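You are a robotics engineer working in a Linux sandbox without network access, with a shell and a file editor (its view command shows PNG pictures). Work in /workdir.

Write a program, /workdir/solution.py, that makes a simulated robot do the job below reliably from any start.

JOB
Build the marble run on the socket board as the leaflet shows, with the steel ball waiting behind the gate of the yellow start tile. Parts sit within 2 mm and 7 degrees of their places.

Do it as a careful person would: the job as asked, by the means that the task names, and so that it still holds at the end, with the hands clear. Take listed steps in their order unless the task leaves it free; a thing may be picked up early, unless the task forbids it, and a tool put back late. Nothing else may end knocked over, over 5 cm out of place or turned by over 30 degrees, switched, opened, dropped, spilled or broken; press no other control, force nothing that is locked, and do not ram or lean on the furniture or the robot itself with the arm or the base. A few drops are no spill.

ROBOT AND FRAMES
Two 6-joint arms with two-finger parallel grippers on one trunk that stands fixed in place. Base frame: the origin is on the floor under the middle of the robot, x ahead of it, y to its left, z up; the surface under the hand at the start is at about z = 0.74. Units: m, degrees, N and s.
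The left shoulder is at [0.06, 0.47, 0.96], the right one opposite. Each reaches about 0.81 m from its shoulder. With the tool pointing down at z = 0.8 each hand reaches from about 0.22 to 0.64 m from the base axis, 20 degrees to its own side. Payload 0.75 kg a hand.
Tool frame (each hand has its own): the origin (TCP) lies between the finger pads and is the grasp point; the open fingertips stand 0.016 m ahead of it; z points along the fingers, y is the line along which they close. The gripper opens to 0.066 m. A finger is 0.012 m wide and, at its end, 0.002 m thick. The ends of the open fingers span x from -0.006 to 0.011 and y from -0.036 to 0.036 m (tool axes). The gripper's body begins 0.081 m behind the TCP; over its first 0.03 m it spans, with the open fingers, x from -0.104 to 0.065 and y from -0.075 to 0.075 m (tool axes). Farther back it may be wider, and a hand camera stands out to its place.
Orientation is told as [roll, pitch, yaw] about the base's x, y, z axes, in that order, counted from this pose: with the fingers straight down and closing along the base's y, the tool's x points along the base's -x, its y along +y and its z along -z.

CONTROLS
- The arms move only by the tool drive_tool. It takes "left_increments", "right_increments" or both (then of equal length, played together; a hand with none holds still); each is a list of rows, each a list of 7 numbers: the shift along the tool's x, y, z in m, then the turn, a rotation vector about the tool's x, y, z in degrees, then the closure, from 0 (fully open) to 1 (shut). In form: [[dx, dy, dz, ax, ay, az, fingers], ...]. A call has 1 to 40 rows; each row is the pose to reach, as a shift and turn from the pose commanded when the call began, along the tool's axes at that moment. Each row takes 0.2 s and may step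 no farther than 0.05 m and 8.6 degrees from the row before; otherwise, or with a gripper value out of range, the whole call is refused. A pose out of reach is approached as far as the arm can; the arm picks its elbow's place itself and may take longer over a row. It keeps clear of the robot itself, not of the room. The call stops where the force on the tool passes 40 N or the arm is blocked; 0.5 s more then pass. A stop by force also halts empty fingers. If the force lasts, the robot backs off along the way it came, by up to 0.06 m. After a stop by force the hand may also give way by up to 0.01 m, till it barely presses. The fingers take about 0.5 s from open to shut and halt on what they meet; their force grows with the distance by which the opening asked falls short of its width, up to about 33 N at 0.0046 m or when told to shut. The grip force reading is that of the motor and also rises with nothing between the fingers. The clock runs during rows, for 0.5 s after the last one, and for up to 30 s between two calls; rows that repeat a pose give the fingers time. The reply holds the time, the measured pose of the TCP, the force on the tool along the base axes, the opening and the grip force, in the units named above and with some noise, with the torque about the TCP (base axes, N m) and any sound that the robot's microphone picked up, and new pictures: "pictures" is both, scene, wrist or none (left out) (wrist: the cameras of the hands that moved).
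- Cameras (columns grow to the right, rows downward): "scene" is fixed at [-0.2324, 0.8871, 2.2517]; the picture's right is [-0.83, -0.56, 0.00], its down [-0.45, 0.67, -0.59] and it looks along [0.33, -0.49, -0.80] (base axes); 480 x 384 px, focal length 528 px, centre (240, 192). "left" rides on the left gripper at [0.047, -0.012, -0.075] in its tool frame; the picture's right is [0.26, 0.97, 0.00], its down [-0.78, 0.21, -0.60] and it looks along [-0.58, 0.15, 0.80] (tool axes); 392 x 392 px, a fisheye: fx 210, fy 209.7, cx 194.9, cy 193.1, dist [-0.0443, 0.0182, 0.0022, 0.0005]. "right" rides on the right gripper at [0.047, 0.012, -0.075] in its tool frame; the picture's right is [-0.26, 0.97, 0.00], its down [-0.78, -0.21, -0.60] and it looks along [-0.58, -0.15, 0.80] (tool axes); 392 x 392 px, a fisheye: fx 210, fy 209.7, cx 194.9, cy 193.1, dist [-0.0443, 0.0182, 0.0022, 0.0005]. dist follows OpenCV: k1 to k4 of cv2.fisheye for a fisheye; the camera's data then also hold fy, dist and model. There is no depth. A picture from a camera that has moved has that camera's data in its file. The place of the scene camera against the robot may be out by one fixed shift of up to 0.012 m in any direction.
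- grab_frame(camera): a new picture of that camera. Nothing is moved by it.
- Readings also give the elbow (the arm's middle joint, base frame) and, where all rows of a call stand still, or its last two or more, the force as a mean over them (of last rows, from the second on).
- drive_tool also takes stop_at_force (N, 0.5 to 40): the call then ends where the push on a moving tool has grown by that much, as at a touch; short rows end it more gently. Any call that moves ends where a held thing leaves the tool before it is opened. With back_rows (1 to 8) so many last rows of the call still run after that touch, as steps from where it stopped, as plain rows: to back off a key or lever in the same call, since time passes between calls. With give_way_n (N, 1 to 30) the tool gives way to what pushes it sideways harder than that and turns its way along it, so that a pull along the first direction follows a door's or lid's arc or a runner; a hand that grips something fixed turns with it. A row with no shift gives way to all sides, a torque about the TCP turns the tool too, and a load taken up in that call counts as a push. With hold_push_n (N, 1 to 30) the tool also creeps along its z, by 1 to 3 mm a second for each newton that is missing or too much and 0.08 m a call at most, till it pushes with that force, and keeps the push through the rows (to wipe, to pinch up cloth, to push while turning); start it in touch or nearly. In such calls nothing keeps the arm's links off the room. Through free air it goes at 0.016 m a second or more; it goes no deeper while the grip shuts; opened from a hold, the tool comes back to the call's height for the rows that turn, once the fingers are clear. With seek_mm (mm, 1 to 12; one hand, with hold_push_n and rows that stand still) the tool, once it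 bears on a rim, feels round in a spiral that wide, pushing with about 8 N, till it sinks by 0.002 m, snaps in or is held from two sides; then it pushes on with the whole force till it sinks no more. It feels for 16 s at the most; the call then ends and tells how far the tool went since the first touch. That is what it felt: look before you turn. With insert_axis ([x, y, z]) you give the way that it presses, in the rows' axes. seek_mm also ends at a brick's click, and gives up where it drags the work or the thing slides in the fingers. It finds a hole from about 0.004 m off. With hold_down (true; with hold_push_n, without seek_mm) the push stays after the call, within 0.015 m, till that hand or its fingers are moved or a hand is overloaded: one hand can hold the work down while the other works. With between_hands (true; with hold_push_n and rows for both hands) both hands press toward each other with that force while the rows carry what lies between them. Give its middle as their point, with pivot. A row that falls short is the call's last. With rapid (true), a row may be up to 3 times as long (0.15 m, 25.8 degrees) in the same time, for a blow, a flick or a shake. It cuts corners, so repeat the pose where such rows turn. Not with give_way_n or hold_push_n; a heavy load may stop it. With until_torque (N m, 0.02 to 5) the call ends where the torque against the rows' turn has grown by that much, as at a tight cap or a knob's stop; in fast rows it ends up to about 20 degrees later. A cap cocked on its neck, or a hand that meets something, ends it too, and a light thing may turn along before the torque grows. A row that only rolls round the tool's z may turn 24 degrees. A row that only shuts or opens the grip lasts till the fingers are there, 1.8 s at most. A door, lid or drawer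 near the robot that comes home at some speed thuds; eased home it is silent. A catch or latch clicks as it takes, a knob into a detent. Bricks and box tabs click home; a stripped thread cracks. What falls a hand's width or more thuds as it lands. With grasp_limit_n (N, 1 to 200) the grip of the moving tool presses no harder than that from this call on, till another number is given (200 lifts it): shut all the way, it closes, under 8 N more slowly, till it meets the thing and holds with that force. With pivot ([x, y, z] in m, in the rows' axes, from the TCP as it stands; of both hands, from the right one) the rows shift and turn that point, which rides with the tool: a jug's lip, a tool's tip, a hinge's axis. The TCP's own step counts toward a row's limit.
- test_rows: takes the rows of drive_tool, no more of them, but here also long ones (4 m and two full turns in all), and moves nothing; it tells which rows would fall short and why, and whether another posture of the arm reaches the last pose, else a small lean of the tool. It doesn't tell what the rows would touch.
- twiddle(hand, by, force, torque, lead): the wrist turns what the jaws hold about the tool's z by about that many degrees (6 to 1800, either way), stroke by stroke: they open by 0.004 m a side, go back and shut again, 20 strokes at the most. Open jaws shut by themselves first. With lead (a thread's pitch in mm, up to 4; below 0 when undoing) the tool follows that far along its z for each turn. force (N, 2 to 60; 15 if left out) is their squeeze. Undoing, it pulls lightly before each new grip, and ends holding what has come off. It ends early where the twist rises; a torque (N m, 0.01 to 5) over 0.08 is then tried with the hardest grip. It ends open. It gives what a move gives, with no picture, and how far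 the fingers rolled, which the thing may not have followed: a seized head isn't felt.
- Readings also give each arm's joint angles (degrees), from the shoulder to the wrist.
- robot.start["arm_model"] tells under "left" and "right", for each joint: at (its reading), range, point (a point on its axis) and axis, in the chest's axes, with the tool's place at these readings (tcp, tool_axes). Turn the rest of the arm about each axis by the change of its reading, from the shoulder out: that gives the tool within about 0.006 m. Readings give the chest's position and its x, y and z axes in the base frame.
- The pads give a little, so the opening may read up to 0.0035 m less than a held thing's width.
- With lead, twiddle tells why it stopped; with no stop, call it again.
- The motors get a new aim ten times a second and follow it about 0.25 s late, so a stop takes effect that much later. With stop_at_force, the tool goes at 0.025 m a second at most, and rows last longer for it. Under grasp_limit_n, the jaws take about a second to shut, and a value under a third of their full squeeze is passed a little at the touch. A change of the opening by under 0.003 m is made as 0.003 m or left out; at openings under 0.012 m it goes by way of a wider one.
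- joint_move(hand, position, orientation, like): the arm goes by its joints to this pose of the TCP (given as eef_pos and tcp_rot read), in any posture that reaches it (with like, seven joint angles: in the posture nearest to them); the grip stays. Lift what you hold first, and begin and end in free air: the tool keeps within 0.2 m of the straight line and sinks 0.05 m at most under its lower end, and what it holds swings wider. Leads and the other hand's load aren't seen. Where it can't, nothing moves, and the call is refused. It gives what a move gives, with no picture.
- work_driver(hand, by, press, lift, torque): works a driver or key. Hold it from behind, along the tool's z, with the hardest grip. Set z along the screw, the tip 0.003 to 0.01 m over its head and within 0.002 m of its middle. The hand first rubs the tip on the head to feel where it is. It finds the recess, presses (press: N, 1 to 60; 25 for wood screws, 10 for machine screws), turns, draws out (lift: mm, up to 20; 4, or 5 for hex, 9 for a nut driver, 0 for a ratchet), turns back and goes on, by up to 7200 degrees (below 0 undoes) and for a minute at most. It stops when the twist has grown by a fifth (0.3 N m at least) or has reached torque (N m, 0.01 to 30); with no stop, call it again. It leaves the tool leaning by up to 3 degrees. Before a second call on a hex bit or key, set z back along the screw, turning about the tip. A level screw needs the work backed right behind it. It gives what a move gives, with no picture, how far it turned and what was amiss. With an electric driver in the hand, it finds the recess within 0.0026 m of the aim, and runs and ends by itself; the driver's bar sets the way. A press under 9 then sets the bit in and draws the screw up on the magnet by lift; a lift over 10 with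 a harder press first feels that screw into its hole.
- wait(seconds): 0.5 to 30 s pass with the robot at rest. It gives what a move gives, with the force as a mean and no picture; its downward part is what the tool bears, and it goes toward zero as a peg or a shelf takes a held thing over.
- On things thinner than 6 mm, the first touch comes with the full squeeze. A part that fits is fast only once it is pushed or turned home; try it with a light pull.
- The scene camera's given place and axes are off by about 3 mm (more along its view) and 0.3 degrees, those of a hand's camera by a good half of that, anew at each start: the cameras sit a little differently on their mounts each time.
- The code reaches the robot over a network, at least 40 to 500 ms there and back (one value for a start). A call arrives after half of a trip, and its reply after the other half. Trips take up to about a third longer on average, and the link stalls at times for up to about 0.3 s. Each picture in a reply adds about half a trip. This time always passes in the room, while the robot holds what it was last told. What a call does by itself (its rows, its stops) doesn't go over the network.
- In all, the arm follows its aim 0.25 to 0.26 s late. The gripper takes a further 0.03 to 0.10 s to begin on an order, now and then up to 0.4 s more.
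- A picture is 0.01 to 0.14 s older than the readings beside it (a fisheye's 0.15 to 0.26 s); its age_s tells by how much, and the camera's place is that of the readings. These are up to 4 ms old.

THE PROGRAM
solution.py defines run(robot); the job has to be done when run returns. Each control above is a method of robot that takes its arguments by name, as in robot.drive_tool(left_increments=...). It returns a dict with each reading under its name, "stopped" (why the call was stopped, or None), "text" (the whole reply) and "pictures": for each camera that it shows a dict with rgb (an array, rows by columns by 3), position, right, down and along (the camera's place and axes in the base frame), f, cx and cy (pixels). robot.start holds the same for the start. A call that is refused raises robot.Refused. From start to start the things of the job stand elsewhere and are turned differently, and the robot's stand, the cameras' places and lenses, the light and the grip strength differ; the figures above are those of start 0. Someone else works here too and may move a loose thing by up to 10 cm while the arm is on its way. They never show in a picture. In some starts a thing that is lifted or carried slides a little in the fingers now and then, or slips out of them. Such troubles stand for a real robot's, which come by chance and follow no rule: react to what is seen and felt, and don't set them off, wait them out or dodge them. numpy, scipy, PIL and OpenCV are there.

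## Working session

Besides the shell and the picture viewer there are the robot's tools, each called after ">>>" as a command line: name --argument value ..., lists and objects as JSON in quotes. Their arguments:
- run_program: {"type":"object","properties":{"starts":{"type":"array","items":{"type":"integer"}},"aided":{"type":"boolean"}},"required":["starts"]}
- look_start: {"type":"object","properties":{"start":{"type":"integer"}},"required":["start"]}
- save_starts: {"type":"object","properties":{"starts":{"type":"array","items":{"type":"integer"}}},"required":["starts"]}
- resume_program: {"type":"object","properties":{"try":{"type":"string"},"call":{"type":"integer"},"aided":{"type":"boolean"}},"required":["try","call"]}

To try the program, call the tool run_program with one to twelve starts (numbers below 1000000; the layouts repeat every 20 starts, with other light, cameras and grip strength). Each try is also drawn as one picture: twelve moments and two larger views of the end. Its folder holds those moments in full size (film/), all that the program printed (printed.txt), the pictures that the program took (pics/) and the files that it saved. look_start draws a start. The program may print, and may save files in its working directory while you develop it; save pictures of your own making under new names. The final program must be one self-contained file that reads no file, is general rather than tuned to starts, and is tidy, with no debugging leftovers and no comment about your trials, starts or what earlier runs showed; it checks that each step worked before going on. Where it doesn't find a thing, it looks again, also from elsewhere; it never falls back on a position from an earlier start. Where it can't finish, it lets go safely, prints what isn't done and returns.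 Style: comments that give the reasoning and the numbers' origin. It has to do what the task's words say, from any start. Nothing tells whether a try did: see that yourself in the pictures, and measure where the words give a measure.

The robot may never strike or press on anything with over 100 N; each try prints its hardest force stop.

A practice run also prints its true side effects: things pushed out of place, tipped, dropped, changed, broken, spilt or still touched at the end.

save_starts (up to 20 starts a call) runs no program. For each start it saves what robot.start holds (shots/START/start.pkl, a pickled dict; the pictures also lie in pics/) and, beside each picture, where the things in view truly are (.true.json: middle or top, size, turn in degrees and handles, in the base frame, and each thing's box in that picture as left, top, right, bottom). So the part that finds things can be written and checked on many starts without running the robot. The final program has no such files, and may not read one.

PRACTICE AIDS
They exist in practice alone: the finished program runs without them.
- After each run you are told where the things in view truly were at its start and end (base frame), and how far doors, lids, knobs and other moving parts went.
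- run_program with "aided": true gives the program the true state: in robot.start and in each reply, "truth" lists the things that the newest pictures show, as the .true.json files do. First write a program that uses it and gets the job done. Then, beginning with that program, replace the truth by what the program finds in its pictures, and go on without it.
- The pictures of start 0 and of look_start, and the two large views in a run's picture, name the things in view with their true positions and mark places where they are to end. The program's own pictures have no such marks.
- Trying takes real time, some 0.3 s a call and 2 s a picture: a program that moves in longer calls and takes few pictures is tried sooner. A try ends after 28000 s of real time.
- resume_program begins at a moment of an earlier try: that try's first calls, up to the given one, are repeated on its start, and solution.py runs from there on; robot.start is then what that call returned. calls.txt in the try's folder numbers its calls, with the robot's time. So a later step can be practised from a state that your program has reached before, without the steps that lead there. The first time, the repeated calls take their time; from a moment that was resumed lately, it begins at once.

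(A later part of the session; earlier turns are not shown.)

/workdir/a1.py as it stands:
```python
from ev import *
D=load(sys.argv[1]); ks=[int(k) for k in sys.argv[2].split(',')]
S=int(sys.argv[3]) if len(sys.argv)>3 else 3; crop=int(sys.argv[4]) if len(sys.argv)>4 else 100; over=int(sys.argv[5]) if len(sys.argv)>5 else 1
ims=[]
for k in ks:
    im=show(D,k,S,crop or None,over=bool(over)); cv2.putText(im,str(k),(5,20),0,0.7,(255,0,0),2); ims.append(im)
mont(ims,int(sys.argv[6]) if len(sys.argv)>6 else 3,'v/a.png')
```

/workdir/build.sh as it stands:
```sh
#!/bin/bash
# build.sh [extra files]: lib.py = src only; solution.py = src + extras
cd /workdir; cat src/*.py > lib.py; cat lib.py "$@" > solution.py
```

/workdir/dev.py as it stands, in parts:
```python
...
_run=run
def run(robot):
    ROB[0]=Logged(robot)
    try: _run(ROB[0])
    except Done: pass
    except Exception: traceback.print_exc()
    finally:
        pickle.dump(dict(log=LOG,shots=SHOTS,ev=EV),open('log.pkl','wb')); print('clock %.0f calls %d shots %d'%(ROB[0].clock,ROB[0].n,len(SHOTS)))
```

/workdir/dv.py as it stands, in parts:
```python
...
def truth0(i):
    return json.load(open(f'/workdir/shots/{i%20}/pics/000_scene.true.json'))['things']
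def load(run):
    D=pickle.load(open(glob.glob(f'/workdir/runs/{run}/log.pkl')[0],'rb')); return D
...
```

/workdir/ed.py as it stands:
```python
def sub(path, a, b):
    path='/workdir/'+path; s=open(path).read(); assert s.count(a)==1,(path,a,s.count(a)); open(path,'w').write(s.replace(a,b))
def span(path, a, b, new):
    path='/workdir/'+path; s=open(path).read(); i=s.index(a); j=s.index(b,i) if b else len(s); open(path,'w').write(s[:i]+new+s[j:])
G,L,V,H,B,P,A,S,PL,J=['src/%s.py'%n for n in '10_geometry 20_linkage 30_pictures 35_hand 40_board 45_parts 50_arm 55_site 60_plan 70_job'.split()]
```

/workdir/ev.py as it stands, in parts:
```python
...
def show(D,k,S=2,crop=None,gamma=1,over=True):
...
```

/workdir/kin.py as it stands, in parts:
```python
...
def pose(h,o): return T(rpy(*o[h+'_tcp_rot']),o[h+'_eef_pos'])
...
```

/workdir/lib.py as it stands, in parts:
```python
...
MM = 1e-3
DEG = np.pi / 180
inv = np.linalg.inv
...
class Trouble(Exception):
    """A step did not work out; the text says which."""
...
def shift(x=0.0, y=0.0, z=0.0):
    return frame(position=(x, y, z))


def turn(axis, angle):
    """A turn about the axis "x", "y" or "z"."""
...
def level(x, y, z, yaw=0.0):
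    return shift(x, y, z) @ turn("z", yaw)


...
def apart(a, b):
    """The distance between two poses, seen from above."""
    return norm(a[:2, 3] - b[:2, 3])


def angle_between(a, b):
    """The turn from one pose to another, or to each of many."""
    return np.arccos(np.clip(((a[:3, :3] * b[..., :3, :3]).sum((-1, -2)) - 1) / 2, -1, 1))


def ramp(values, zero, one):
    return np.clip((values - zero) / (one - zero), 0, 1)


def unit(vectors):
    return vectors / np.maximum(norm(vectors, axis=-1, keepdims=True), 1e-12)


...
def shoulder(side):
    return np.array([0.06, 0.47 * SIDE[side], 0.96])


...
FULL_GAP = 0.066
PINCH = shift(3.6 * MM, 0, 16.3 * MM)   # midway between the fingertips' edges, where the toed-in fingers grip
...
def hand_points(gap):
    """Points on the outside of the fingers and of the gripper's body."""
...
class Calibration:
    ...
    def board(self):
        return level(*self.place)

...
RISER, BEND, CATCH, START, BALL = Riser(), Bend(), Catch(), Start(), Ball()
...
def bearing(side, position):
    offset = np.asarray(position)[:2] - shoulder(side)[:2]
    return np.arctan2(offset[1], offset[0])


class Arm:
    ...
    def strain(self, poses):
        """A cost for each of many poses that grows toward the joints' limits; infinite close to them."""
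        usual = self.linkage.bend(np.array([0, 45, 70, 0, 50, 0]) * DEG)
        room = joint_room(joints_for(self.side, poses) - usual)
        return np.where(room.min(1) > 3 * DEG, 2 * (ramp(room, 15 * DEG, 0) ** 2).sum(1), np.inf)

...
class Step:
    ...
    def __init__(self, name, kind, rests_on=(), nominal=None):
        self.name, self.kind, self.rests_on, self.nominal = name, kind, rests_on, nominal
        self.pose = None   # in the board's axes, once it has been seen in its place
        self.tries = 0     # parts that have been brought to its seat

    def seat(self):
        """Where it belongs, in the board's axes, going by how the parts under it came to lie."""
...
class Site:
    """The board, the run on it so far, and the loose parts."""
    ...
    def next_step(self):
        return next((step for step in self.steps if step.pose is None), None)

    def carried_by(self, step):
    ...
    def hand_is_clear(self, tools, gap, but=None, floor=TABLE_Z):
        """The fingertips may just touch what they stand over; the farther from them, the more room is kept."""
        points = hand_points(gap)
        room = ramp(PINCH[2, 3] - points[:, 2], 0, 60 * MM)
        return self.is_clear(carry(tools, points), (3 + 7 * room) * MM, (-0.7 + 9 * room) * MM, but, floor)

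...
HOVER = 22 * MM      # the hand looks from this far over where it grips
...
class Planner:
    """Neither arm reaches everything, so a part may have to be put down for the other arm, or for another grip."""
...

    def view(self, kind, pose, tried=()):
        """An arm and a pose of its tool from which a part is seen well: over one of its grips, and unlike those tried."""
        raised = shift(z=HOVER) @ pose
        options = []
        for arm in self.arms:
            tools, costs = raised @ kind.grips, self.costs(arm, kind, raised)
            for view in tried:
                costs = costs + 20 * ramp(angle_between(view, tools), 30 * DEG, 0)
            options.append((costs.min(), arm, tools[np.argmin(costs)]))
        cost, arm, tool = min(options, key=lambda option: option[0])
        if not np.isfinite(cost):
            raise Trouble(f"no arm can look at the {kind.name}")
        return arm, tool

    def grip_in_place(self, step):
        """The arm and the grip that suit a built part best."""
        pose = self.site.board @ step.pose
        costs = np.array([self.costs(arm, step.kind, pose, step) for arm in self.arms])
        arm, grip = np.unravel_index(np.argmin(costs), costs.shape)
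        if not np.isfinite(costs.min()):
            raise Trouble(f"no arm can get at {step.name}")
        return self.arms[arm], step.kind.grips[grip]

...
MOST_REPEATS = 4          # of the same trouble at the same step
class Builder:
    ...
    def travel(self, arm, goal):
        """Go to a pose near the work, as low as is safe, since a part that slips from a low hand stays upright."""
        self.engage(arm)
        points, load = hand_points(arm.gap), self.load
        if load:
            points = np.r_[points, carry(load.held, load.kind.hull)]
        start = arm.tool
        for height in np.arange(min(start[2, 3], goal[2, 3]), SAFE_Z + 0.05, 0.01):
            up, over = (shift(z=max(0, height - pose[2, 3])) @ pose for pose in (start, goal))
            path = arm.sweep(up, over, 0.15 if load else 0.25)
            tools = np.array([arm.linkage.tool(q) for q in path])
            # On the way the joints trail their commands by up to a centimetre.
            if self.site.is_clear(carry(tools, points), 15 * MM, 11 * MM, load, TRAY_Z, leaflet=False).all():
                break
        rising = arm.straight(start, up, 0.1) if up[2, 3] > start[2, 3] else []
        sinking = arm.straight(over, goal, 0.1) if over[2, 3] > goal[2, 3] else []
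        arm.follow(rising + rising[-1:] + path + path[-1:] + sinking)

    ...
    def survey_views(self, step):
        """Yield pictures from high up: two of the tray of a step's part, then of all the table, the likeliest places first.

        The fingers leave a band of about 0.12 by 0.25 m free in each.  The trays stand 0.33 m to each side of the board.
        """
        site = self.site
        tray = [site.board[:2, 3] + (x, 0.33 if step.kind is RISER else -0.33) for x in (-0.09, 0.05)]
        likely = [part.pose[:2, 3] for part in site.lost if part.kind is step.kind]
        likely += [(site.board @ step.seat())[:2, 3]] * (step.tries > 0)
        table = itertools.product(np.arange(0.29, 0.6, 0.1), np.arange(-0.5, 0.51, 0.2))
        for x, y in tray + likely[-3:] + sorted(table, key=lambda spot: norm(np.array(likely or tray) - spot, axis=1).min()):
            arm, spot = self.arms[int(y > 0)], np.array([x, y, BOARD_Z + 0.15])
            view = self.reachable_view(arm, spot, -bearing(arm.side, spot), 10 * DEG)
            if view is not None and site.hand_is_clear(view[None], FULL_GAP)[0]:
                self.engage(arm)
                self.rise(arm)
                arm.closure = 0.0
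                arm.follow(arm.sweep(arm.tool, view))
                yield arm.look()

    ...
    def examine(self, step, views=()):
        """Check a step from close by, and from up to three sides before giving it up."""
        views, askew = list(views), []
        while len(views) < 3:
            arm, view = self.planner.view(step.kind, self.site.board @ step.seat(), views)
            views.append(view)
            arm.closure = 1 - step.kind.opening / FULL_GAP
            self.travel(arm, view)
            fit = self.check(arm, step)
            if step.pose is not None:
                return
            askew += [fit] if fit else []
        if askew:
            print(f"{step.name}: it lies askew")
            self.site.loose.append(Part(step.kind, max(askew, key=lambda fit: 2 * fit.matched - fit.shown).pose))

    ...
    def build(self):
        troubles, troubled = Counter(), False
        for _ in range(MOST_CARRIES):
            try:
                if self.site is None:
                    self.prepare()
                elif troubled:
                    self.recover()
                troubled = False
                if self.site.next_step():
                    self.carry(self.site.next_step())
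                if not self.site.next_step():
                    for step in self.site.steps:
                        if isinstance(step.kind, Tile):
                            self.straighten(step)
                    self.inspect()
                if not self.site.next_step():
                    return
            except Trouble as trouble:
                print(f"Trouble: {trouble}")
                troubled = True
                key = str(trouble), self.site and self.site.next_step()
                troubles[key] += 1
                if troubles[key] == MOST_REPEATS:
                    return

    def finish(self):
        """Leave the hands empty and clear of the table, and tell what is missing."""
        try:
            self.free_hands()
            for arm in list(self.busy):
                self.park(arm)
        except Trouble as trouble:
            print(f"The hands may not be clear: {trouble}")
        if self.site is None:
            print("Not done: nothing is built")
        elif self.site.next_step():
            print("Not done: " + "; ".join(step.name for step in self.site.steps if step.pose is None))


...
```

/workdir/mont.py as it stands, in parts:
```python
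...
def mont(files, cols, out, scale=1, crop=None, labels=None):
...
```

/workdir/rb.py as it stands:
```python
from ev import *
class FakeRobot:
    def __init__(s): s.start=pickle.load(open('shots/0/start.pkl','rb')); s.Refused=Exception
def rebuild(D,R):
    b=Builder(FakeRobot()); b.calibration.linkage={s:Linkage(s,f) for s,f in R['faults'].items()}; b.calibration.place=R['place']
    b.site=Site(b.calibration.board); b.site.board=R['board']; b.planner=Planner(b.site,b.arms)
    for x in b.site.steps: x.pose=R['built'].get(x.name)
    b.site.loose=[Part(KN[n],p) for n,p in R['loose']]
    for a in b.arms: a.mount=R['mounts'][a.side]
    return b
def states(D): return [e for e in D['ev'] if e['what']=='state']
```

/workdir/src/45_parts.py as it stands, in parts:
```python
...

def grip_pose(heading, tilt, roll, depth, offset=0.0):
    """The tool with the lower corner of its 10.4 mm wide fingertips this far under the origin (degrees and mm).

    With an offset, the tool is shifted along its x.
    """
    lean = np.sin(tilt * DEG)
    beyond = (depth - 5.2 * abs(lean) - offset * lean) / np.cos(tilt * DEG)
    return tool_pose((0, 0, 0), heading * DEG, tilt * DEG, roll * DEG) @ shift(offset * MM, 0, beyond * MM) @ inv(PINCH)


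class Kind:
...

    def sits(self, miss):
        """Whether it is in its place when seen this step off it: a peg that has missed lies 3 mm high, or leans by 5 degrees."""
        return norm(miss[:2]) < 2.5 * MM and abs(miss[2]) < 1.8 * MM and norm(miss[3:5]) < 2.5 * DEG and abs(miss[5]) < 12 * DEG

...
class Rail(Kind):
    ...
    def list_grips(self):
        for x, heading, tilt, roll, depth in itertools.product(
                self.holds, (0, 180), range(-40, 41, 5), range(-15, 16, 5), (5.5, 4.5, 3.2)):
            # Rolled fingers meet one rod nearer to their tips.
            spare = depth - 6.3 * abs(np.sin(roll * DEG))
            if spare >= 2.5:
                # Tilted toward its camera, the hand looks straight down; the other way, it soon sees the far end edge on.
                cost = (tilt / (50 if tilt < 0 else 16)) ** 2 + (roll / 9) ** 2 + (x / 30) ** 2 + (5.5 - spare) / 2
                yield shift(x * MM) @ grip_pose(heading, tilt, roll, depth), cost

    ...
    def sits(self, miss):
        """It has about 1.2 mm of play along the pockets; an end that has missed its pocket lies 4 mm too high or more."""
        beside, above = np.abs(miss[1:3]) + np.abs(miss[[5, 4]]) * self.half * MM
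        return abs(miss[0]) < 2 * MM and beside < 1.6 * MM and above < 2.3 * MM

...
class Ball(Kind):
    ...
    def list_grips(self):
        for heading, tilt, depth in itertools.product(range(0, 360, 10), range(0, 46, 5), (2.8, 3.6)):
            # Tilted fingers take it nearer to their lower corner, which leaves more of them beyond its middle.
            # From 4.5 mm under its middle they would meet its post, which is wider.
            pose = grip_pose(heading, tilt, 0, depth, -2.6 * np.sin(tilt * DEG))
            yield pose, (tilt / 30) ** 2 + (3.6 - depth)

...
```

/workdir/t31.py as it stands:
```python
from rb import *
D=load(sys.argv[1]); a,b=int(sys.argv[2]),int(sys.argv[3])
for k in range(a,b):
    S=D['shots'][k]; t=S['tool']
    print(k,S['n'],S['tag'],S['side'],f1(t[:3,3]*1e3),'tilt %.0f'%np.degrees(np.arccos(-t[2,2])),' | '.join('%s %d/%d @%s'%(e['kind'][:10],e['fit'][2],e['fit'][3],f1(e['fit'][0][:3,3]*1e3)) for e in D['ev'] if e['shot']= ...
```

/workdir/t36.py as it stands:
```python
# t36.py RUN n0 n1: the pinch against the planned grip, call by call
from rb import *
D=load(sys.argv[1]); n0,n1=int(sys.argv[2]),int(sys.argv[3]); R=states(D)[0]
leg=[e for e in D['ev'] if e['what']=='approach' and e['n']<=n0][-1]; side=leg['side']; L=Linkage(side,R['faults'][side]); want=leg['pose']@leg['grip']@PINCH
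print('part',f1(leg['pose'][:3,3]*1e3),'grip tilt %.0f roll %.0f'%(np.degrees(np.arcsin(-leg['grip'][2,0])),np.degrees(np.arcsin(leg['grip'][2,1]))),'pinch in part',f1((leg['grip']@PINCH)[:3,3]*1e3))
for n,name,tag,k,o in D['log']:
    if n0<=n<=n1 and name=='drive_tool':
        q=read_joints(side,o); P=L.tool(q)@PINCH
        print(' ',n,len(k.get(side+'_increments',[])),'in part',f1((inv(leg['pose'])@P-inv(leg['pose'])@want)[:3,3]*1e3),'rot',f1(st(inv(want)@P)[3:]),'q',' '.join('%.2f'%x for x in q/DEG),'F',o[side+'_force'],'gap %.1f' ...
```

```bash
cd /workdir && export OMP_NUM_THREADS=1 OPENBLAS_NUM_THREADS=1; python3 t36.py 026_start134 344 349; python3 t36.py 026_start134 380 383; python3 t36.py 026_start134 414 419;  python3 t36.py 026_start122 360 366; python3 t31.py 026_start134 98 100;  python3 t31.py 026_start134 104 107; python3 t31.py 026_start134 112 121; python3 a1.py 026_start134 98,106,114,115,118,119 2 110 1 3
```

```text
part [623.5 -335.6 755.5] grip tilt 15 roll -10 pinch in part [-12.9 -0.7 -4.1]
  345 4 in part [0.1 3.5 10.2] rot [-0.2 -0.0 0.2] q 8.14 45.51 78.57 19.95 40.65 -96.95 F [-6.9, -0.7, -2.1] gap 26.9
  346 4 in part [0.7 0.1 1.3] rot [-0.1 -0.1 -0.1] q 8.11 47.17 77.20 20.24 40.30 -97.60 F [-8.8, -1.0, -0.7] gap 26.9
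  347 3 in part [0.7 0.5 1.3] rot [-0.2 -0.2 -0.2] q 8.10 47.17 77.18 20.28 40.45 -97.72 F [2.3, -0.5, -0.5] gap 26.9
  348 3 in part [0.5 0.9 1.1] rot [-0.3 -0.2 -0.3] q 8.05 47.19 77.19 20.40 40.56 -97.93 F [-7.1, -0.5, -0.9] gap 26.9
  349 2 in part [0.6 0.9 1.3] rot [-0.3 -0.3 -0.4] q 8.03 47.18 77.16 20.49 40.63 -98.11 F [0.9, 1.5, 0.2] gap 2.0
part [625.2 -337.0 760.1] grip tilt 15 roll -10 pinch in part [-12.9 -0.7 -4.1]
  381 3 in part [0.2 2.9 11.6] rot [-0.2 -0.1 0.2] q 7.95 48.35 70.18 16.52 51.45 -90.70 F [-11.9, -1.7, -1.4] gap 26.9
  382 4 in part [0.7 0.6 0.3] rot [0.0 -0.0 -0.2] q 7.99 49.83 69.69 16.72 50.23 -91.40 F [-2.1, 0.7, -2.2] gap 26.9
  383 2 in part [0.7 0.6 0.4] rot [0.0 -0.1 -0.2] q 7.98 49.82 69.69 16.74 50.24 -91.45 F [10.3, 1.2, 0.7] gap 2.0
part [616.2 -336.8 759.9] grip tilt 10 roll -10 pinch in part [-21.2 -0.8 -4.5]
  415 4 in part [-0.0 2.7 10.9] rot [-0.1 0.2 0.1] q 8.51 50.66 64.63 10.72 60.30 -84.98 F [8.1, 1.4, -0.4] gap 26.9
  416 4 in part [-0.0 -0.0 0.7] rot [0.0 0.2 0.1] q 8.51 51.96 64.21 10.77 59.30 -85.17 F [-3.4, -1.0, -0.9] gap 26.9
  417 2 in part [0.0 -0.1 0.7] rot [0.1 0.2 0.1] q 8.52 51.95 64.25 10.77 59.26 -85.17 F [10.6, 1.5, -0.4] gap 12.1
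  418 4 in part [-1.0 1.7 19.9] rot [0.0 0.5 0.1] q 8.51 50.09 63.87 10.13 61.53 -84.54 F [18.1, 2.3, -2.3] gap 12.1
part [601.5 -344.0 753.9] grip tilt 10 roll -15 pinch in part [-21.4 -0.9 -3.5]
  361 3 in part [-0.5 2.1 12.4] rot [0.2 0.1 -0.2] q 6.72 42.43 82.54 15.95 41.50 -95.99 F [5.2, 1.0, 0.2] gap 27.1
  362 4 in part [0.4 -1.3 1.2] rot [0.0 -0.2 -0.2] q 6.68 44.39 81.20 16.50 41.16 -96.60 F [0.6, 0.7, 1.0] gap 27.1
  363 2 in part [0.4 -1.0 1.2] rot [-0.1 -0.2 -0.3] q 6.66 44.39 81.19 16.53 41.27 -96.76 F [3.8, 0.9, -0.9] gap 27.1
  364 3 in part [-0.1 -0.1 0.7] rot [-0.4 -0.1 -0.5] q 6.66 44.42 81.17 16.33 41.52 -96.80 F [-9.8, -0.9, -0.5] gap 27.1
  365 2 in part [0.0 -0.3 1.0] rot [-0.3 -0.1 -0.6] q 6.66 44.40 81.14 16.36 41.53 -96.85 F [-5.6, -0.5, 0.2] gap 11.8
  366 4 in part [-0.5 -0.5 21.7] rot [-0.3 -0.0 -0.8] q 6.64 42.09 80.96 15.53 43.97 -96.14 F [12.2, 2.4, -2.1] gap 11.8
98 344 ('the rail from tower 2 to 3', 'approach') right [619.8 -350.8 792.4] tilt 23 long track 78/100 @[623.5 -335.6 755.5]
99 354 ('recover349', 'find_board') right [421.4 -79.2 951.3] tilt 21 
104 376 ('the rail from tower 2 to 3', 'find') right [465.8 -324.6 903.9] tilt 10 long track 70/104 @[622.1 -337.2 759.2] | long track 64/72 @[621.3 -337.1 760.0] | long track 73/104 @[571.9 -352.7 761.3] | long track 73/104 @[575.4 -361.1 756.3] | long track 54/102 @[575.3 -329.6 758.3] | long track 59/87 @[578.1 -314.5 755.6] | long track 36/62 @[575.4 -416.1 753.6] | long track 36/62 @[576.5 -415.0 748.9] | long track 32/46 @[581.6 -252.5 754.0] | long track 35/46 @[582.6 -2
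105 378 ('the rail from tower 2 to 3', 'find') right [604.1 -324.3 906.2] tilt 10 long track 78/104 @[624.6 -336.9 760.2] | short trac 68/76 @[580.0 -281.9 756.5]
106 380 ('the rail from tower 2 to 3', 'approach') right [621.3 -351.4 794.0] tilt 18 long track 54/72 @[625.2 -337.0 760.1]
112 410 ('the rail from tower 2 to 3', 'find') right [464.4 -325.3 905.2] tilt 10 long track 72/104 @[613.3 -336.3 758.9] | long track 66/72 @[612.8 -336.2 759.5] | long track 64/104 @[581.2 -360.4 749.0] | long track 71/104 @[575.1 -361.2 756.5] | long track 36/70 @[575.2 -329.0 751.7] | long track 39/60 @[577.4 -315.6 755.9] | long track 36/62 @[575.1 -416.1 753.6] | long track 41/48 @[581.1 -416.4 746.3] | long track 35/46 @[581.1 -252.4 754.1] | long track 39/46 @[581.6 -25
113 412 ('the rail from tower 2 to 3', 'find') right [603.6 -324.7 907.0] tilt 10 long track 80/104 @[615.5 -336.3 758.9] | short trac 70/76 @[579.2 -281.8 756.3]
114 414 ('the rail from tower 2 to 3', 'approach') right [610.4 -350.1 792.3] tilt 17 long track 56/72 @[616.2 -336.8 759.9]
115 419 ('the rail from tower 2 to 3', 'pick') right [614.4 -358.4 791.6] tilt 11 long track 48/61 @[615.9 -338.3 780.5]
116 421 ('the rail from tower 2 to 3', 'insert') right [600.5 -11.9 811.9] tilt 38 long track 40/60 @[604.4 9.8 806.2] | white bend 0/0 @[600.3 97.6 787.4] | white bend 31/32 @[611.6 -82.4 768.2]
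117 426 ('the rail from tower 2 to 3', 'insert') right [601.7 -13.0 796.5] tilt 38 long track 42/84 @[605.7 8.6 790.6] | white bend 20/27 @[599.4 97.4 788.5] | white bend 28/39 @[611.3 -82.8 768.3]
118 430 ('the rail from tower 2 to 3', 'insert') right [600.8 -14.9 792.9] tilt 37 long track 39/61 @[605.2 6.6 787.0] | white bend 19/39 @[600.3 96.1 787.0] | white bend 42/44 @[611.5 -82.6 768.4]
119 433 ('the rail from tower 2 to 3', 'check') right [587.2 -14.5 813.8] tilt 37 white bend 72/76 @[599.9 97.6 788.0] | white bend 46/47 @[611.2 -82.2 768.5] | long track 53/96 @[605.2 7.5 786.2]
120 438 ('recover433', 'find_board') right [422.1 -78.5 951.1] tilt 21 
```

View /workdir/v/a.png

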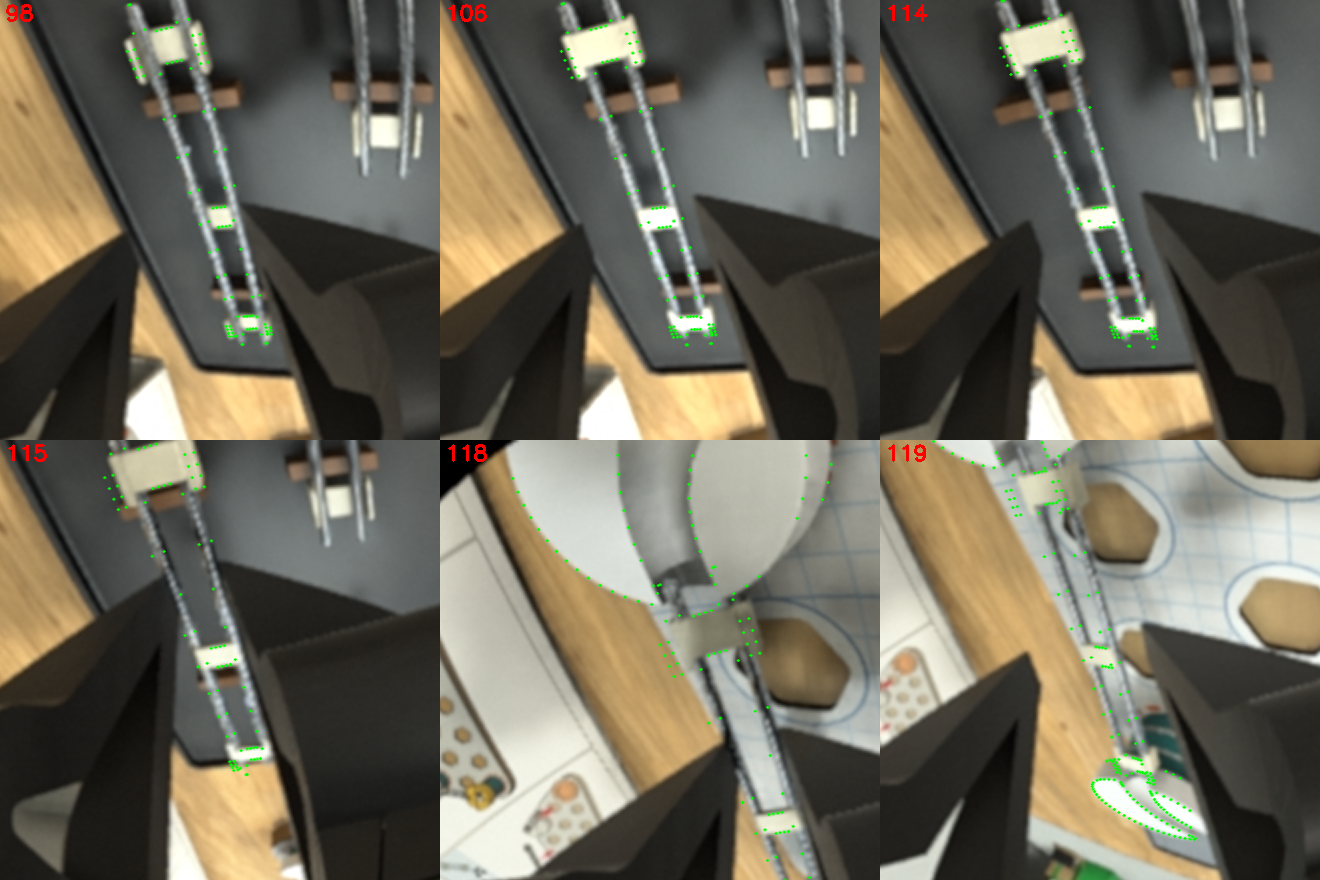

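```bash
cd /workdir && export OMP_NUM_THREADS=1 OPENBLAS_NUM_THREADS=1; python3 t31.py 026_start122 98 105; python3 - <<'E'
from ev import *
ims=[]
for r,k in (('026_start122',103),('026_start122',104)):
    D=load(r)
    for over in (0,1): ims.append(show(D,k,2,150,over=bool(over)))
mont(ims,2,'v/a.png')
E
```

```text
98 360 ('the rail from tower 2 to 3', 'approach') right [596.7 -365.9 786.5] tilt 18 long track 85/104 @[601.5 -344.0 753.9]
99 367 ('the rail from tower 2 to 3', 'pick') right [599.6 -365.3 788.2] tilt 18 long track 74/92 @[602.1 -344.6 774.9]
100 369 ('the rail from tower 2 to 3', 'insert') right [600.8 -11.9 810.8] tilt 44 long track 69/91 @[607.8 10.5 803.8] | white bend 0/0 @[602.3 100.8 786.4] | white bend 44/44 @[614.8 -79.6 766.6]
101 374 ('the rail from tower 2 to 3', 'insert') right [599.6 -11.9 792.0] tilt 44 long track 65/92 @[606.8 10.4 784.8] | white bend 50/52 @[602.6 100.5 786.9] | white bend 50/51 @[614.7 -79.7 766.6]
102 379 ('the rail from tower 2 to 3', 'insert') right [601.5 -12.2 794.0] tilt 45 long track 64/92 @[608.9 10.0 787.3] | white bend 30/32 @[602.0 100.7 786.4] | white bend 48/49 @[614.7 -79.4 766.4]
103 384 ('the rail from tower 2 to 3', 'insert') right [600.5 -11.3 792.9] tilt 44 long track 65/92 @[607.4 10.9 785.9] | white bend 50/51 @[602.7 100.5 787.0] | white bend 46/50 @[614.9 -79.6 766.7]
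104 387 ('the rail from tower 2 to 3', 'check') right [584.3 -11.0 815.3] tilt 44 white bend 79/81 @[602.7 100.6 786.9] | white bend 46/49 @[614.9 -79.5 766.8] | long track 57/96 @[608.6 12.3 781.6]
```

View /workdir/v/a.png

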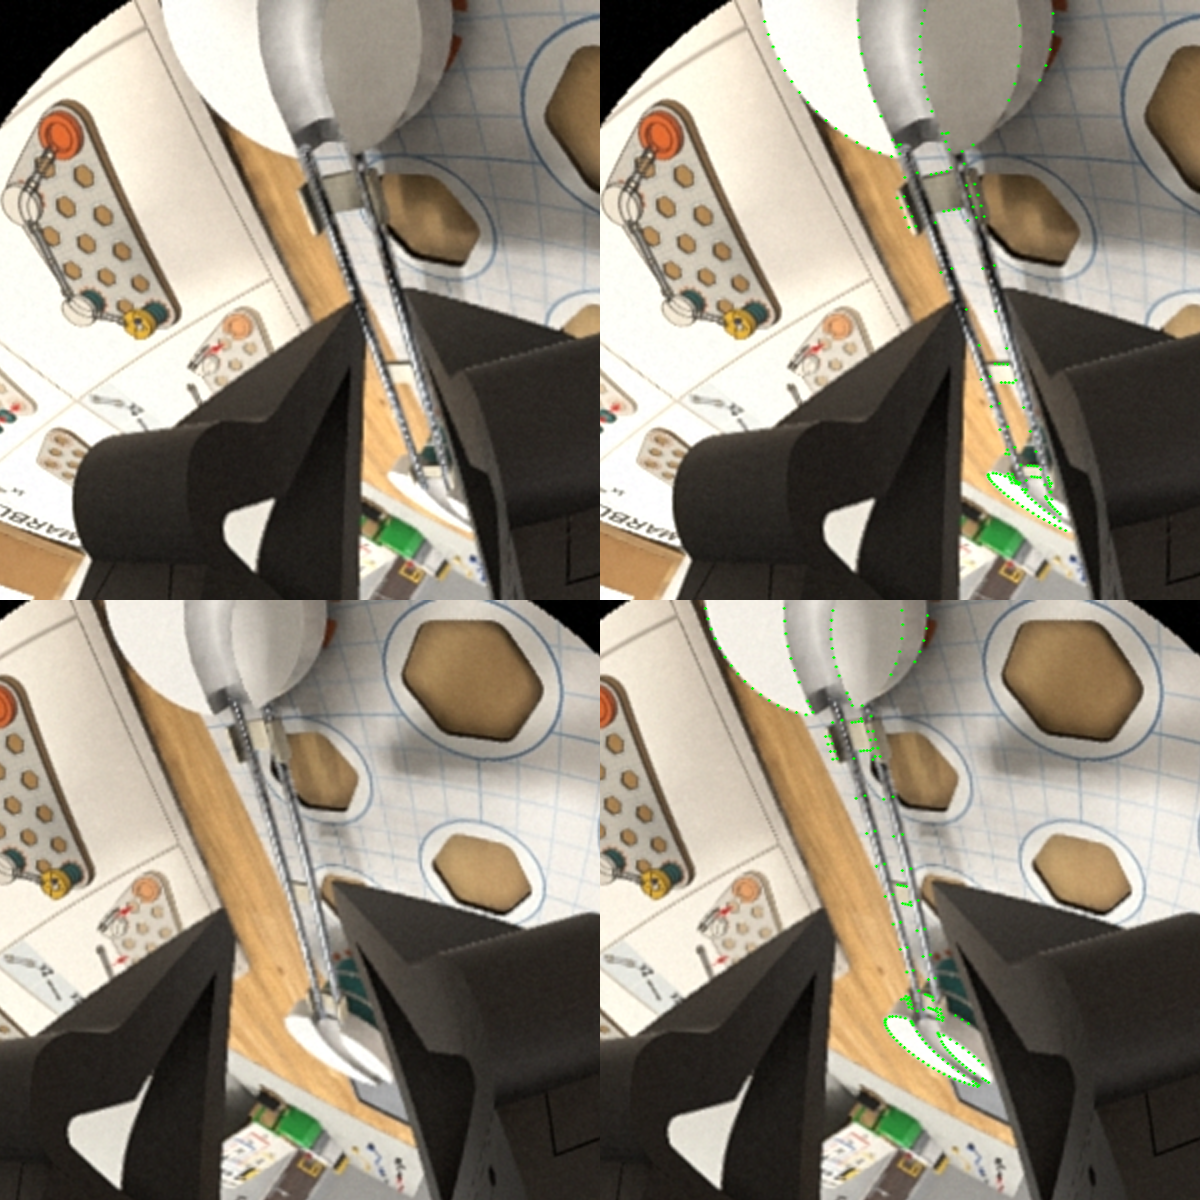

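```bash
cd /workdir && export OMP_NUM_THREADS=1 OPENBLAS_NUM_THREADS=1; cp -r src old/src_026; python3 - <<'E'
from ed import *
span(P,'''        for x, heading, tilt, roll, depth in itertools.product(
                self.holds''','''    def sits(self, miss):
        """It has about''','''        """The fingers shut level and well under the rods; rolled or shallow, they may flip it over."""
        for x, heading, tilt, depth in itertools.product(self.holds, (0, 180), range(-40, 41, 2), (6.5, 5.5, 4.5, 3.2)):
            # Tilted toward its camera, the hand looks straight down; the other way, it soon sees the far end edge on.
            cost = (tilt / (50 if tilt < 0 else 16)) ** 2 + (x / 30) ** 2 + (6.5 - depth) / 2
            yield shift(x * MM) @ grip_pose(heading, tilt, depth), cost

    def seatings(self):
        """Let go with one rod low and over its place, it rolls flat in the pockets; that lets the hand reach farther."""
        return [(flip @ shift(y=-np.sign(roll) * 5 * MM * (1 - np.cos(roll))) @ turn("x", roll), (roll / (16 * DEG)) ** 2)
                for flip, _ in super().seatings() for roll in np.arange(-39, 40, 3) * DEG]

''')
sub(P,'def grip_pose(heading, tilt, roll, depth, offset=0.0):','def grip_pose(heading, tilt, depth, offset=0.0):')
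sub(P,'heading * DEG, tilt * DEG, roll * DEG) @ shift(offset','heading * DEG, tilt * DEG) @ shift(offset')
sub(P,'grip_pose(heading, tilt, 0, depth,','grip_pose(heading, tilt, depth,')
E
grep -n "def sits" -A3 src/45_parts.py | head -20; cat ed.py; ./build.sh dev.py;  timeout 500 python3 t26.py 1,2,3,14,10,0,7,8
```

```text
101:    def sits(self, miss):
102-        """Whether it is in its place when seen this step off it: a peg that has missed lies 3 mm high, or leans by 5 degrees."""
103-        return norm(miss[:2]) < 2.5 * MM and abs(miss[2]) < 1.8 * MM and norm(miss[3:5]) < 2.5 * DEG and abs(miss[5]) < 12 * DEG
104-
--
255:    def sits(self, miss):
256-        """It has about 1.2 mm of play along the pockets; an end that has missed its pocket lies 4 mm too high or more."""
257-        beside, above = np.abs(miss[1:3]) + np.abs(miss[[5, 4]]) * self.half * MM
258-        return abs(miss[0]) < 2 * MM and beside < 1.6 * MM and above < 2.3 * MM
--
341:    def sits(self, miss):
342-        return norm(miss[:3]) < 4.5 * MM
343-
344-    def turned_like(self, seat, pose):
def sub(path, a, b):
    path='/workdir/'+path; s=open(path).read(); assert s.count(a)==1,(path,a,s.count(a)); open(path,'w').write(s.replace(a,b))
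def span(path, a, b, new):
    path='/workdir/'+path; s=open(path).read(); i=s.index(a); j=s.index(b,i) if b else len(s); open(path,'w').write(s[:i]+new+s[j:])
G,L,V,H,B,P,A,S,PL,J=['src/%s.py'%n for n in '10_geometry 20_linkage 30_pictures 35_hand 40_board 45_parts 50_arm 55_site 60_plan 70_job'.split()]
 1 23 R-37r18/2.2 L-45r35/6.6 -> R+36r21 F8.3 1s | 34 R+11r0 /0.0      -      -> R+11r0  F0.5 0s
 2 23 R-39r30/5.7 L-45r35/6.4 -> R-39r30 F13.0 1s | 34 R+17r0 /0.2      -      -> R+17r0  F0.9 0s
 3 23      -      L-25r18/1.8 -> R+16r0  r13.3 1s | 34 R-37r0 /0.3 L-36r27/3.6 -> R-35r3  F1.2 0s
14 23 R-38r27/5.1 L-41r30/6.0 -> R+40r33 F14.4 1s | 34 R+15r0 /0.1      -      -> R+15r0  F0.8 0s
10 23 R-37r24/4.6 L-26r12/1.4 -> R +0r0  r11.2 1s | 34 R+15r0 /0.1 L-41r38/8.6 -> R+15r0  F0.7 0s
 0 23 R-40r9 /0.9 L-26r9 /1.0 -> R-35r12 F3.1 1s | 34 R +9r0 /0.0 L-40r36/6.6 -> R +9r0  F0.5 0s
 7 23 R-39r12/1.6 L-25r15/1.5 -> R-37r18 F5.0 1s | 34 R +9r0 /0.0 L-42r38/7.7 -> R +9r0  F0.5 0s
 8 23 R+47r27/7.3 L-26r6 /0.5 -> R -4r0  r9.3 1s | 34 R-31r3 /0.2 L-36r33/5.4 -> R-31r3  F0.9 0s
```

```bash
cd /workdir && export OMP_NUM_THREADS=1 OPENBLAS_NUM_THREADS=1; python3 - <<'E'
from ed import *
span(PL,'''    def view(self, kind, pose, tried=()):''','''    def grip_in_place''','''    def view(self, kind, pose, tried=()):
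        """An arm and a pose of its open tool from which a part is seen well, unlike those tried.

        It is over one of the part's grips or, where the arm's reach ends, a little short of there.
        """
        options = []
        for arm, short in itertools.product(self.arms, (0, 15 * MM, 30 * MM)):
            x, y = short * unit((shoulder(arm.side) - pose[:3, 3])[:2])
            tools = shift(x, y, HOVER) @ pose @ kind.grips
            costs = arm.strain(tools) + kind.awkwardness / 2 + (short / (15 * MM)) ** 2
            for view in tried:
                costs = costs + 20 * ramp(angle_between(view, tools), 30 * DEG, 0)
            able = np.flatnonzero(np.isfinite(costs))
            able = able[self.site.hand_is_clear(tools[able], FULL_GAP)]
            options += [(costs[k], arm, tools[k]) for k in able]
        if not options:
            raise Trouble(f"no arm can look at the {kind.name}")
        return min(options, key=lambda option: option[0])[1:]

''')
sub(J,'''            arm.closure = 1 - step.kind.opening / FULL_GAP
            self.travel(arm, view)
''','''            arm.closure = 0.0
            self.travel(arm, view)
''')
sub(J,'''        points, load = hand_points(arm.gap), self.load
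''','''        points, load = hand_points(max(arm.gap, (1 - arm.closure) * FULL_GAP)), self.load
''')
sub(S,'''        self.tries = 0     # parts that have been brought to its seat
''','''        self.tries = 0     # parts that have been brought to its seat
        self.given_up = False
''')
sub(S,'''        return next((step for step in self.steps if step.pose is None), None)
''','''        """The first step that is neither built nor given up, and has something to rest on."""
        return next((step for step in self.steps if step.pose is None and not step.given_up
                     and all(under.pose is not None for under in step.rests_on)), None)
''')
E
cat > t38.py <<'E'
# views for each top step in each layout
from rb import *
import time
b=Builder(FakeRobot())
for i in map(int,sys.argv[1].split(',')):
    TT=truth0(i); T=[t for t in TT if 'board' in t['name']][0]
    b.site=S=Site(level(T['centre'][0],T['centre'][1],0.756,T['yaw']*DEG)); b.planner=P=Planner(S,b.arms); out=[]; t=time.time()
    for x in S.steps:
        x.pose=x.seat(); views=[]; o=''
        if x.kind is RISER and '1 of' not in x.name: continue
        for _ in range(3):
            try: arm,v=P.view(x.kind,S.board@x.pose,views)
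            except Trouble: o+='NONE'; break
            views.append(v); o+='%s%.0f/%.0f,'%(arm.side[0].upper(),np.degrees(np.arccos(-v[2,2]))*np.sign(-v[2,0]+1e-6),apart(v@PINCH,S.board@x.pose)*1e3)
        out.append(x.kind.name.split()[0][0]+x.name[-1]+':'+o)
    print('%2d'%i,' '.join(out),'%.0fs'%(time.time()-t),flush=True)
E
./build.sh dev.py; timeout 500 python3 t38.py 1,2,3,14,6,0
```

```text
 1 t2:L30/0,L30/0,L30/0, t3:R25/0,R25/0,R25/0, t1:L0/0,L0/0,L0/0, w2:L30/0,L30/15,L20/15, w3:R25/0,R25/0,R35/15, y1:L0/0,L0/0,L0/0, o4:R0/0,R0/0,R0/0, l3:R-49/32,R49/34,R-37/45, s2:L11/1,L-31/28,L31/2, s4:R9/1,R-31/2,R33/3, se:L0/0,L0/0,L0/0, 0s
 2 t3:R30/0,R30/15,R30/15, t2:L25/0,L30/0,L30/0, t1:L0/0,L0/0,L0/0, w3:R30/0,R30/15,R35/30, w2:L25/0,L30/0,L35/15, o4:R0/0,R0/0,R0/0, y1:L0/0,L0/0,L0/0, l3:NONE s4:R17/2,R35/3,R3/30, s2:L11/1,L-31/2,L31/2, se:L0/0,L0/0,L0/0, 0s
 3 t3:L35/15,R40/15,L40/15, t2:L20/0,L20/0,L20/0, t1:L0/0,L0/0,L0/0, w3:L35/15,R40/15,R40/30, w2:L20/0,L25/0,L25/0, o4:R15/0,R15/0,R20/0, y1:L0/0,L0/0,L0/0, s4:R-37/3,R33/3,R-21/13, l3:L-31/43,L29/43,L-27/43, s2:L1/0,L-29/2,L31/2, se:L0/0,L0/0,L0/0, 0s
14 t3:R30/0,R30/15,R30/15, t2:L25/0,L25/0,L30/0, t1:L0/0,L0/0,L0/0, w3:R30/0,R30/15,R40/30, w2:L25/0,L30/0,L30/15, o4:R0/0,R0/0,R0/0, y1:L0/0,L0/0,L0/0, l3:NONE s4:R15/2,R35/3,R3/30, s2:L-31/2,L9/1,L31/2, se:L0/0,L0/0,L0/0, 0s
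 6 t1:R30/0,R30/0,R30/0, t2:R15/0,L15/0,R20/0, t3:L0/0,L0/0,L0/0, y1:R30/0,R30/0,L40/15, w2:R15/0,L20/0,L20/0, o4:L0/0,L0/0,L0/0, w3:L0/0,L0/0,L0/0, s2:L-37/3,L37/3,L-49/3, l3:L-9/1,L9/1,L-39/3, s4:L-9/1,L9/1,L-21/2, se:R30/2,R40/2,R40/2, 1s
 0 t3:R20/0,R20/0,R25/0, t2:L15/0,L15/0,L15/0, t1:L0/0,L0/0,L0/0, w3:R20/0,R20/0,R25/0, w2:L15/0,L15/0,L20/0, o4:R0/0,R0/0,R0/0, y1:L0/0,L0/0,L0/0, l3:R-47/19,L-31/31,R37/32, s4:R9/1,R-23/2,R-49/3, s2:L-3/0,L27/2,L-13/16, se:L0/0,L0/0,L0/0, 0s
```

```bash
cd /workdir && export OMP_NUM_THREADS=1 OPENBLAS_NUM_THREADS=1; python3 - <<'E'
from ed import *
span(PL,'''        It is over one of the part's grips or''','''            for view in tried:''','''        It is over one of the part's grips, leaning back toward the arm where the reach ends.
        """
        options = []
        for arm, lean in itertools.product(self.arms, range(0, 41, 8)):
            spot = level(*pose[:3, 3], bearing(arm.side, pose[:3, 3]))
            tools = spot @ turn("y", -lean * DEG) @ shift(z=HOVER + lean * MM / 4) @ inv(spot) @ pose @ kind.grips
            costs = arm.strain(tools) + kind.awkwardness / 2 + (lean / 20) ** 2
''')
E
./build.sh dev.py; timeout 500 python3 t38.py 1,2,3,14,6,0
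```

```text
 1 t2:L28/4,L30/8,L30/8, t3:R23/4,R27/4,R27/4, t1:L0/0,L0/0,L0/0, w2:L28/4,L32/4,L-24/13, w3:R23/4,R22/4,R22/8, y1:L0/0,L0/0,L0/0, o4:R0/0,R0/0,R0/0, l3:R-45/22,R39/18,L37/31, s2:L11/2,L-35/1,L35/5, s4:R9/1,R-31/2,R33/1, se:L0/0,L0/0,L0/0, 1s
 2 t3:R33/4,R30/8,R30/8, t2:L28/4,L27/4,L27/4, t1:L0/0,L0/0,L0/0, w3:R33/4,R30/8,R30/13, w2:L28/4,L28/8,L30/8, o4:R0/0,R0/0,R0/0, y1:L0/0,L0/0,L0/0, l3:R-43/21,R46/20,L36/31, s4:R17/2,R35/0,R7/15, s2:L11/2,L-31/2,L35/5, se:L0/0,L0/0,L0/0, 1s
 3 t3:L41/9,L41/9,L41/13, t2:L17/4,L18/4,L17/4, t1:L0/0,L0/0,L0/0, w3:L41/9,R44/13,R44/13, w2:L17/4,L21/4,L20/4, o4:R15/0,R17/4,R17/4, y1:L0/0,L0/0,L0/0, s4:R-37/3,R32/1,L-36/12, l3:L-32/5,L24/9,L21/29, s2:L2/3,L-29/2,L31/5, se:L0/0,L0/0,L0/0, 1s
14 t3:R28/4,R30/8,R30/8, t2:L23/4,L27/4,L27/4, t1:L0/0,L0/0,L0/0, w3:R28/4,R30/8,R27/13, w2:L23/4,L27/4,L25/8, o4:R0/0,R0/0,R0/0, y1:L0/0,L0/0,L0/0, l3:R-44/20,L36/28,R44/20, s4:R15/2,R35/0,R7/11, s2:L7/3,L-31/2,L35/5, se:L0/0,L0/0,L0/0, 1s
 6 t1:R28/4,R30/8,R30/8, t2:R15/0,R17/4,R17/4, t3:L0/0,L0/0,L0/0, y1:R28/4,R32/4,R31/8, w2:R15/0,L17/4,L18/4, o4:L0/0,L0/0,L0/0, w3:L0/0,L0/0,L0/0, s2:L-37/3,R22/5,R-17/5, l3:L-9/1,L9/1,L-39/3, s4:L-9/1,L9/1,L-21/2, se:R33/2,R33/2,R33/6, 1s
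 0 t3:R18/4,R18/4,R17/4, t2:L12/4,L13/4,L13/4, t1:L0/0,L0/0,L0/0, w3:R18/4,R18/4,R17/4, w2:L13/4,L13/4,L15/4, o4:R0/0,R0/0,R0/0, y1:L0/0,L0/0,L0/0, l3:L-33/14,R-43/13,R35/16, s4:R9/1,R-23/2,R-54/1, s2:L-3/0,L27/5,L-11/12, se:L0/0,L0/0,L0/0, 1s
```

```bash
cd /workdir && export OMP_NUM_THREADS=1 OPENBLAS_NUM_THREADS=1; python3 - <<'E'
from ed import *
span(J,'''                key = str(trouble), self.site''','''    def finish(self):''','''                step = self.site and self.site.next_step()
                troubles[str(trouble), step] += 1
                if troubles[str(trouble), step] == MOST_REPEATS:
                    if step is None:
                        return
                    step.given_up = True

''')
span(J,'''        elif self.site.next_step():
            print("Not done''','''def run(robot):''','''        elif unbuilt := [step.name for step in self.site.steps if step.pose is None]:
            print("Not done: " + "; ".join(unbuilt))


''')
E
python3 res.py 026_start134 'rail from tower 2'; echo "ONLY[0]='rail from tower 2'; LOOPS[0]=2" >> resume.py; ./build.sh dev.py resume.py; python3 ev.py 026_start121 'rail from tower 1' | sed 's/#[0-9]* trac [^;]*;//g; s/B [0-9/]*;//g' | cut -c1-900;  python3 ev.py 026_start138 'bend tile of tower 2|recover' | sed 's/#[0-9]* trac [^;]*;//g; s/B [0-9/]*;//g' | cut -c1-900
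```

```text
call 339 the rail from tower 2 to 3

== the rail from tower 1 to 2 t=533: #100 appr 66/76 [0.3 -0.2 0.1 -0.2 0.3 0.1]; 
  LEG R10 relay c8.1 n=360; #101 pick 59/63 [0.0 0.0 0.1 -1.2 0.2 0.3]; gap 12.1 held[0.3 0.0 0.2 -1.3 0.4 0.3]
   #102 put_ 45/63 [-0.1 0.1 -0.4 -1.0 -0.1 0.2]; #103 appr 65/76 [-0.2 0.9 0.4 -0.0 -0.2 0.2]; 
  LEG L40 final c2.6 n=376; LU1; #104 pick 55/64 [0.1 0.1 -0.3 0.3 0.1 0.1]; gap 12.1 held[0.3 0.1 -0.7 0.0 0.2 0.1]
   #105 inse 39/64 [-0.2 0.2 -0.3 0.2 0.1 -0.0];    LU1; #106 inse 50/64 [-0.3 0.4 2.9 2.8 3.7 0.0];    LU12; #107 inse 44/62 [0.0 0.5 0.0 0.1 -0.1 0.1];    LU5; #108 inse 44/64 [-0.1 0.3 0.0 0.0 0.0 0.2];       #109 chec 57/72 [-0.5 -0.1 5.1 -12.5 4.6 0.1]; CHECK False [-0.5 -0.1 5.1 -12.5 4.6 0.1]    #110 chec 52/68 [-0.1 0.0 0.7 -0.1 0.8 -0.3]; CHECK True [-0.1 0.0 0.7 -0.1 0.8 -0.3]

== the white bend tile of tower 2 t=407: #69 appr 75/75 [-0.2 0.2 0.1 0.8 0.1 -0.5]; 
  LEG R0 relay c5.0 n=231; LU1; #70 pick 64/65 [0.1 -0.0 0.3 -0.4 -0.0 0.2]; gap 58.1 held[0.2 0.0 -0.5 -0.4 -0.1 -0.0]
   #71 put_ 65/65 [0.5 0.2 -0.4 0.5 0.4 3.8]; #72 appr 71/72 [0.5 0.4 -0.3 -0.1 -0.2 -0.1]; 
  LEG L0 final c0.0 n=248; LU2; #73 pick 60/60 [0.3 0.0 -0.1 -1.1 -0.1 0.3]; gap 58.1 held[0.0 -0.1 -0.4 -1.1 -0.2 0.1]
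   TROUBLE(n=258) the left arm was stopped: stopped in row 25 (left hand): the held thing left the tool; the commanded pose is now the measured one; 
== recover258 t=467:   #75 chec 73/74 [-0.1 0.2 0.9 -0.1 0.5 -1.3]; CHECK True [-0.1 0.2 0.9 -0.1 0.5 -1.3]  #76 chec 79/80 [0.1 0.1 0.0 0.2 0.1 0.2]; CHECK True [0.1 0.1 0.0 0.2 0.1 0.2]  #77 chec 84/87 [-0.3 0.0 0.6 -0.0 -0.0 0.0]; CHECK True [-0.3 0.0 0.6 -0.0 -0.0 0.0]  #78 chec 101/102 [0.6 -0.3 0.3 -0.4 0.4 0.5]; CHECK True [0.6 -0.3 0.3 -0.4 0.4 0.5]
```

>>> resume_program --try "026_start134" --call 339

```text
start 134: the program ran to its end; ended at 551 s after 47 calls; force stops 0; side effects: none; picture: runs/027_start134/film.png
truly, at the start (base frame, m): socket board middle [0.548, 0.007, 0.748], turned -86.0 degrees; teal riser middle [0.402, 0.359, 0.75], turned -83.0 degrees; teal riser middle [0.404, 0.287, 0.75], turned 22.0 degrees; teal riser middle [0.474, 0.359, 0.75], turned -70.0 degrees; teal riser middle [0.474, 0.271, 0.75], turned -87.0 degrees; teal riser middle [0.546, 0.359, 0.75], turned -106.0 degrees; teal riser middle [0.546, 0.271, 0.75], turned -78.0 degrees; teal riser middle [0.618, 0.359, 0.75], turned -95.0 degrees; teal riser middle [0.618, 0.271, 0.75], turned -66.0 degrees; yellow start tile middle [0.408, -0.381, 0.754], turned -17.0 degrees; white bend tile middle [0.506, -0.276, 0.751], turned 73.0 degrees; white bend tile middle [0.506, -0.384, 0.751], turned 8.0 degrees; orange catch tile middle [0.412, -0.273, 0.751], turned -127.0 degrees; short track rail middle [0.574, -0.28, 0.754], turned -92.0 degrees; long track rail middle [0.618, -0.334, 0.754], turned -92.0 degrees; short track rail middle [0.57, -0.384, 0.754], turned -92.0 degrees
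truly, at the end (base frame, m): socket board middle [0.548, 0.007, 0.748], turned -86.0 degrees; teal riser middle [0.487, 0.154, 0.77], turned -146.0 degrees; teal riser middle [0.487, 0.154, 0.78], turned -87.0 degrees; teal riser middle [0.594, 0.1, 0.76], turned -146.0 degrees; teal riser middle [0.594, 0.1, 0.78], turned -86.0 degrees; teal riser middle [0.487, 0.154, 0.76], turned -146.0 degrees; teal riser middle [0.594, 0.1, 0.77], turned -86.0 degrees; yellow start tile middle [0.488, 0.154, 0.803], turned -27.0 degrees; white bend tile middle [0.605, -0.08, 0.77], turned 34.0 degrees; white bend tile middle [0.593, 0.1, 0.79], turned 94.0 degrees; orange catch tile middle [0.505, -0.146, 0.76], turned -146.0 degrees; short track rail middle [0.574, -0.28, 0.754], turned -92.0 degrees; long track rail middle [0.599, 0.009, 0.781], turned 93.0 degrees; short track rail middle [0.57, -0.384, 0.754], turned -92.0 degrees; steel ball middle [0.46, -0.328, 0.757], turned 88.0 degrees; tile tray middle [0.506, -0.33, 0.746], turned -92.0 degrees
Trouble: no arm can take the long track rail to its place
Not done: the rail from tower 3 to 4; the rail from tower 1 to 2; the ball behind the gate
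clock 551 calls 386 shots 9
```

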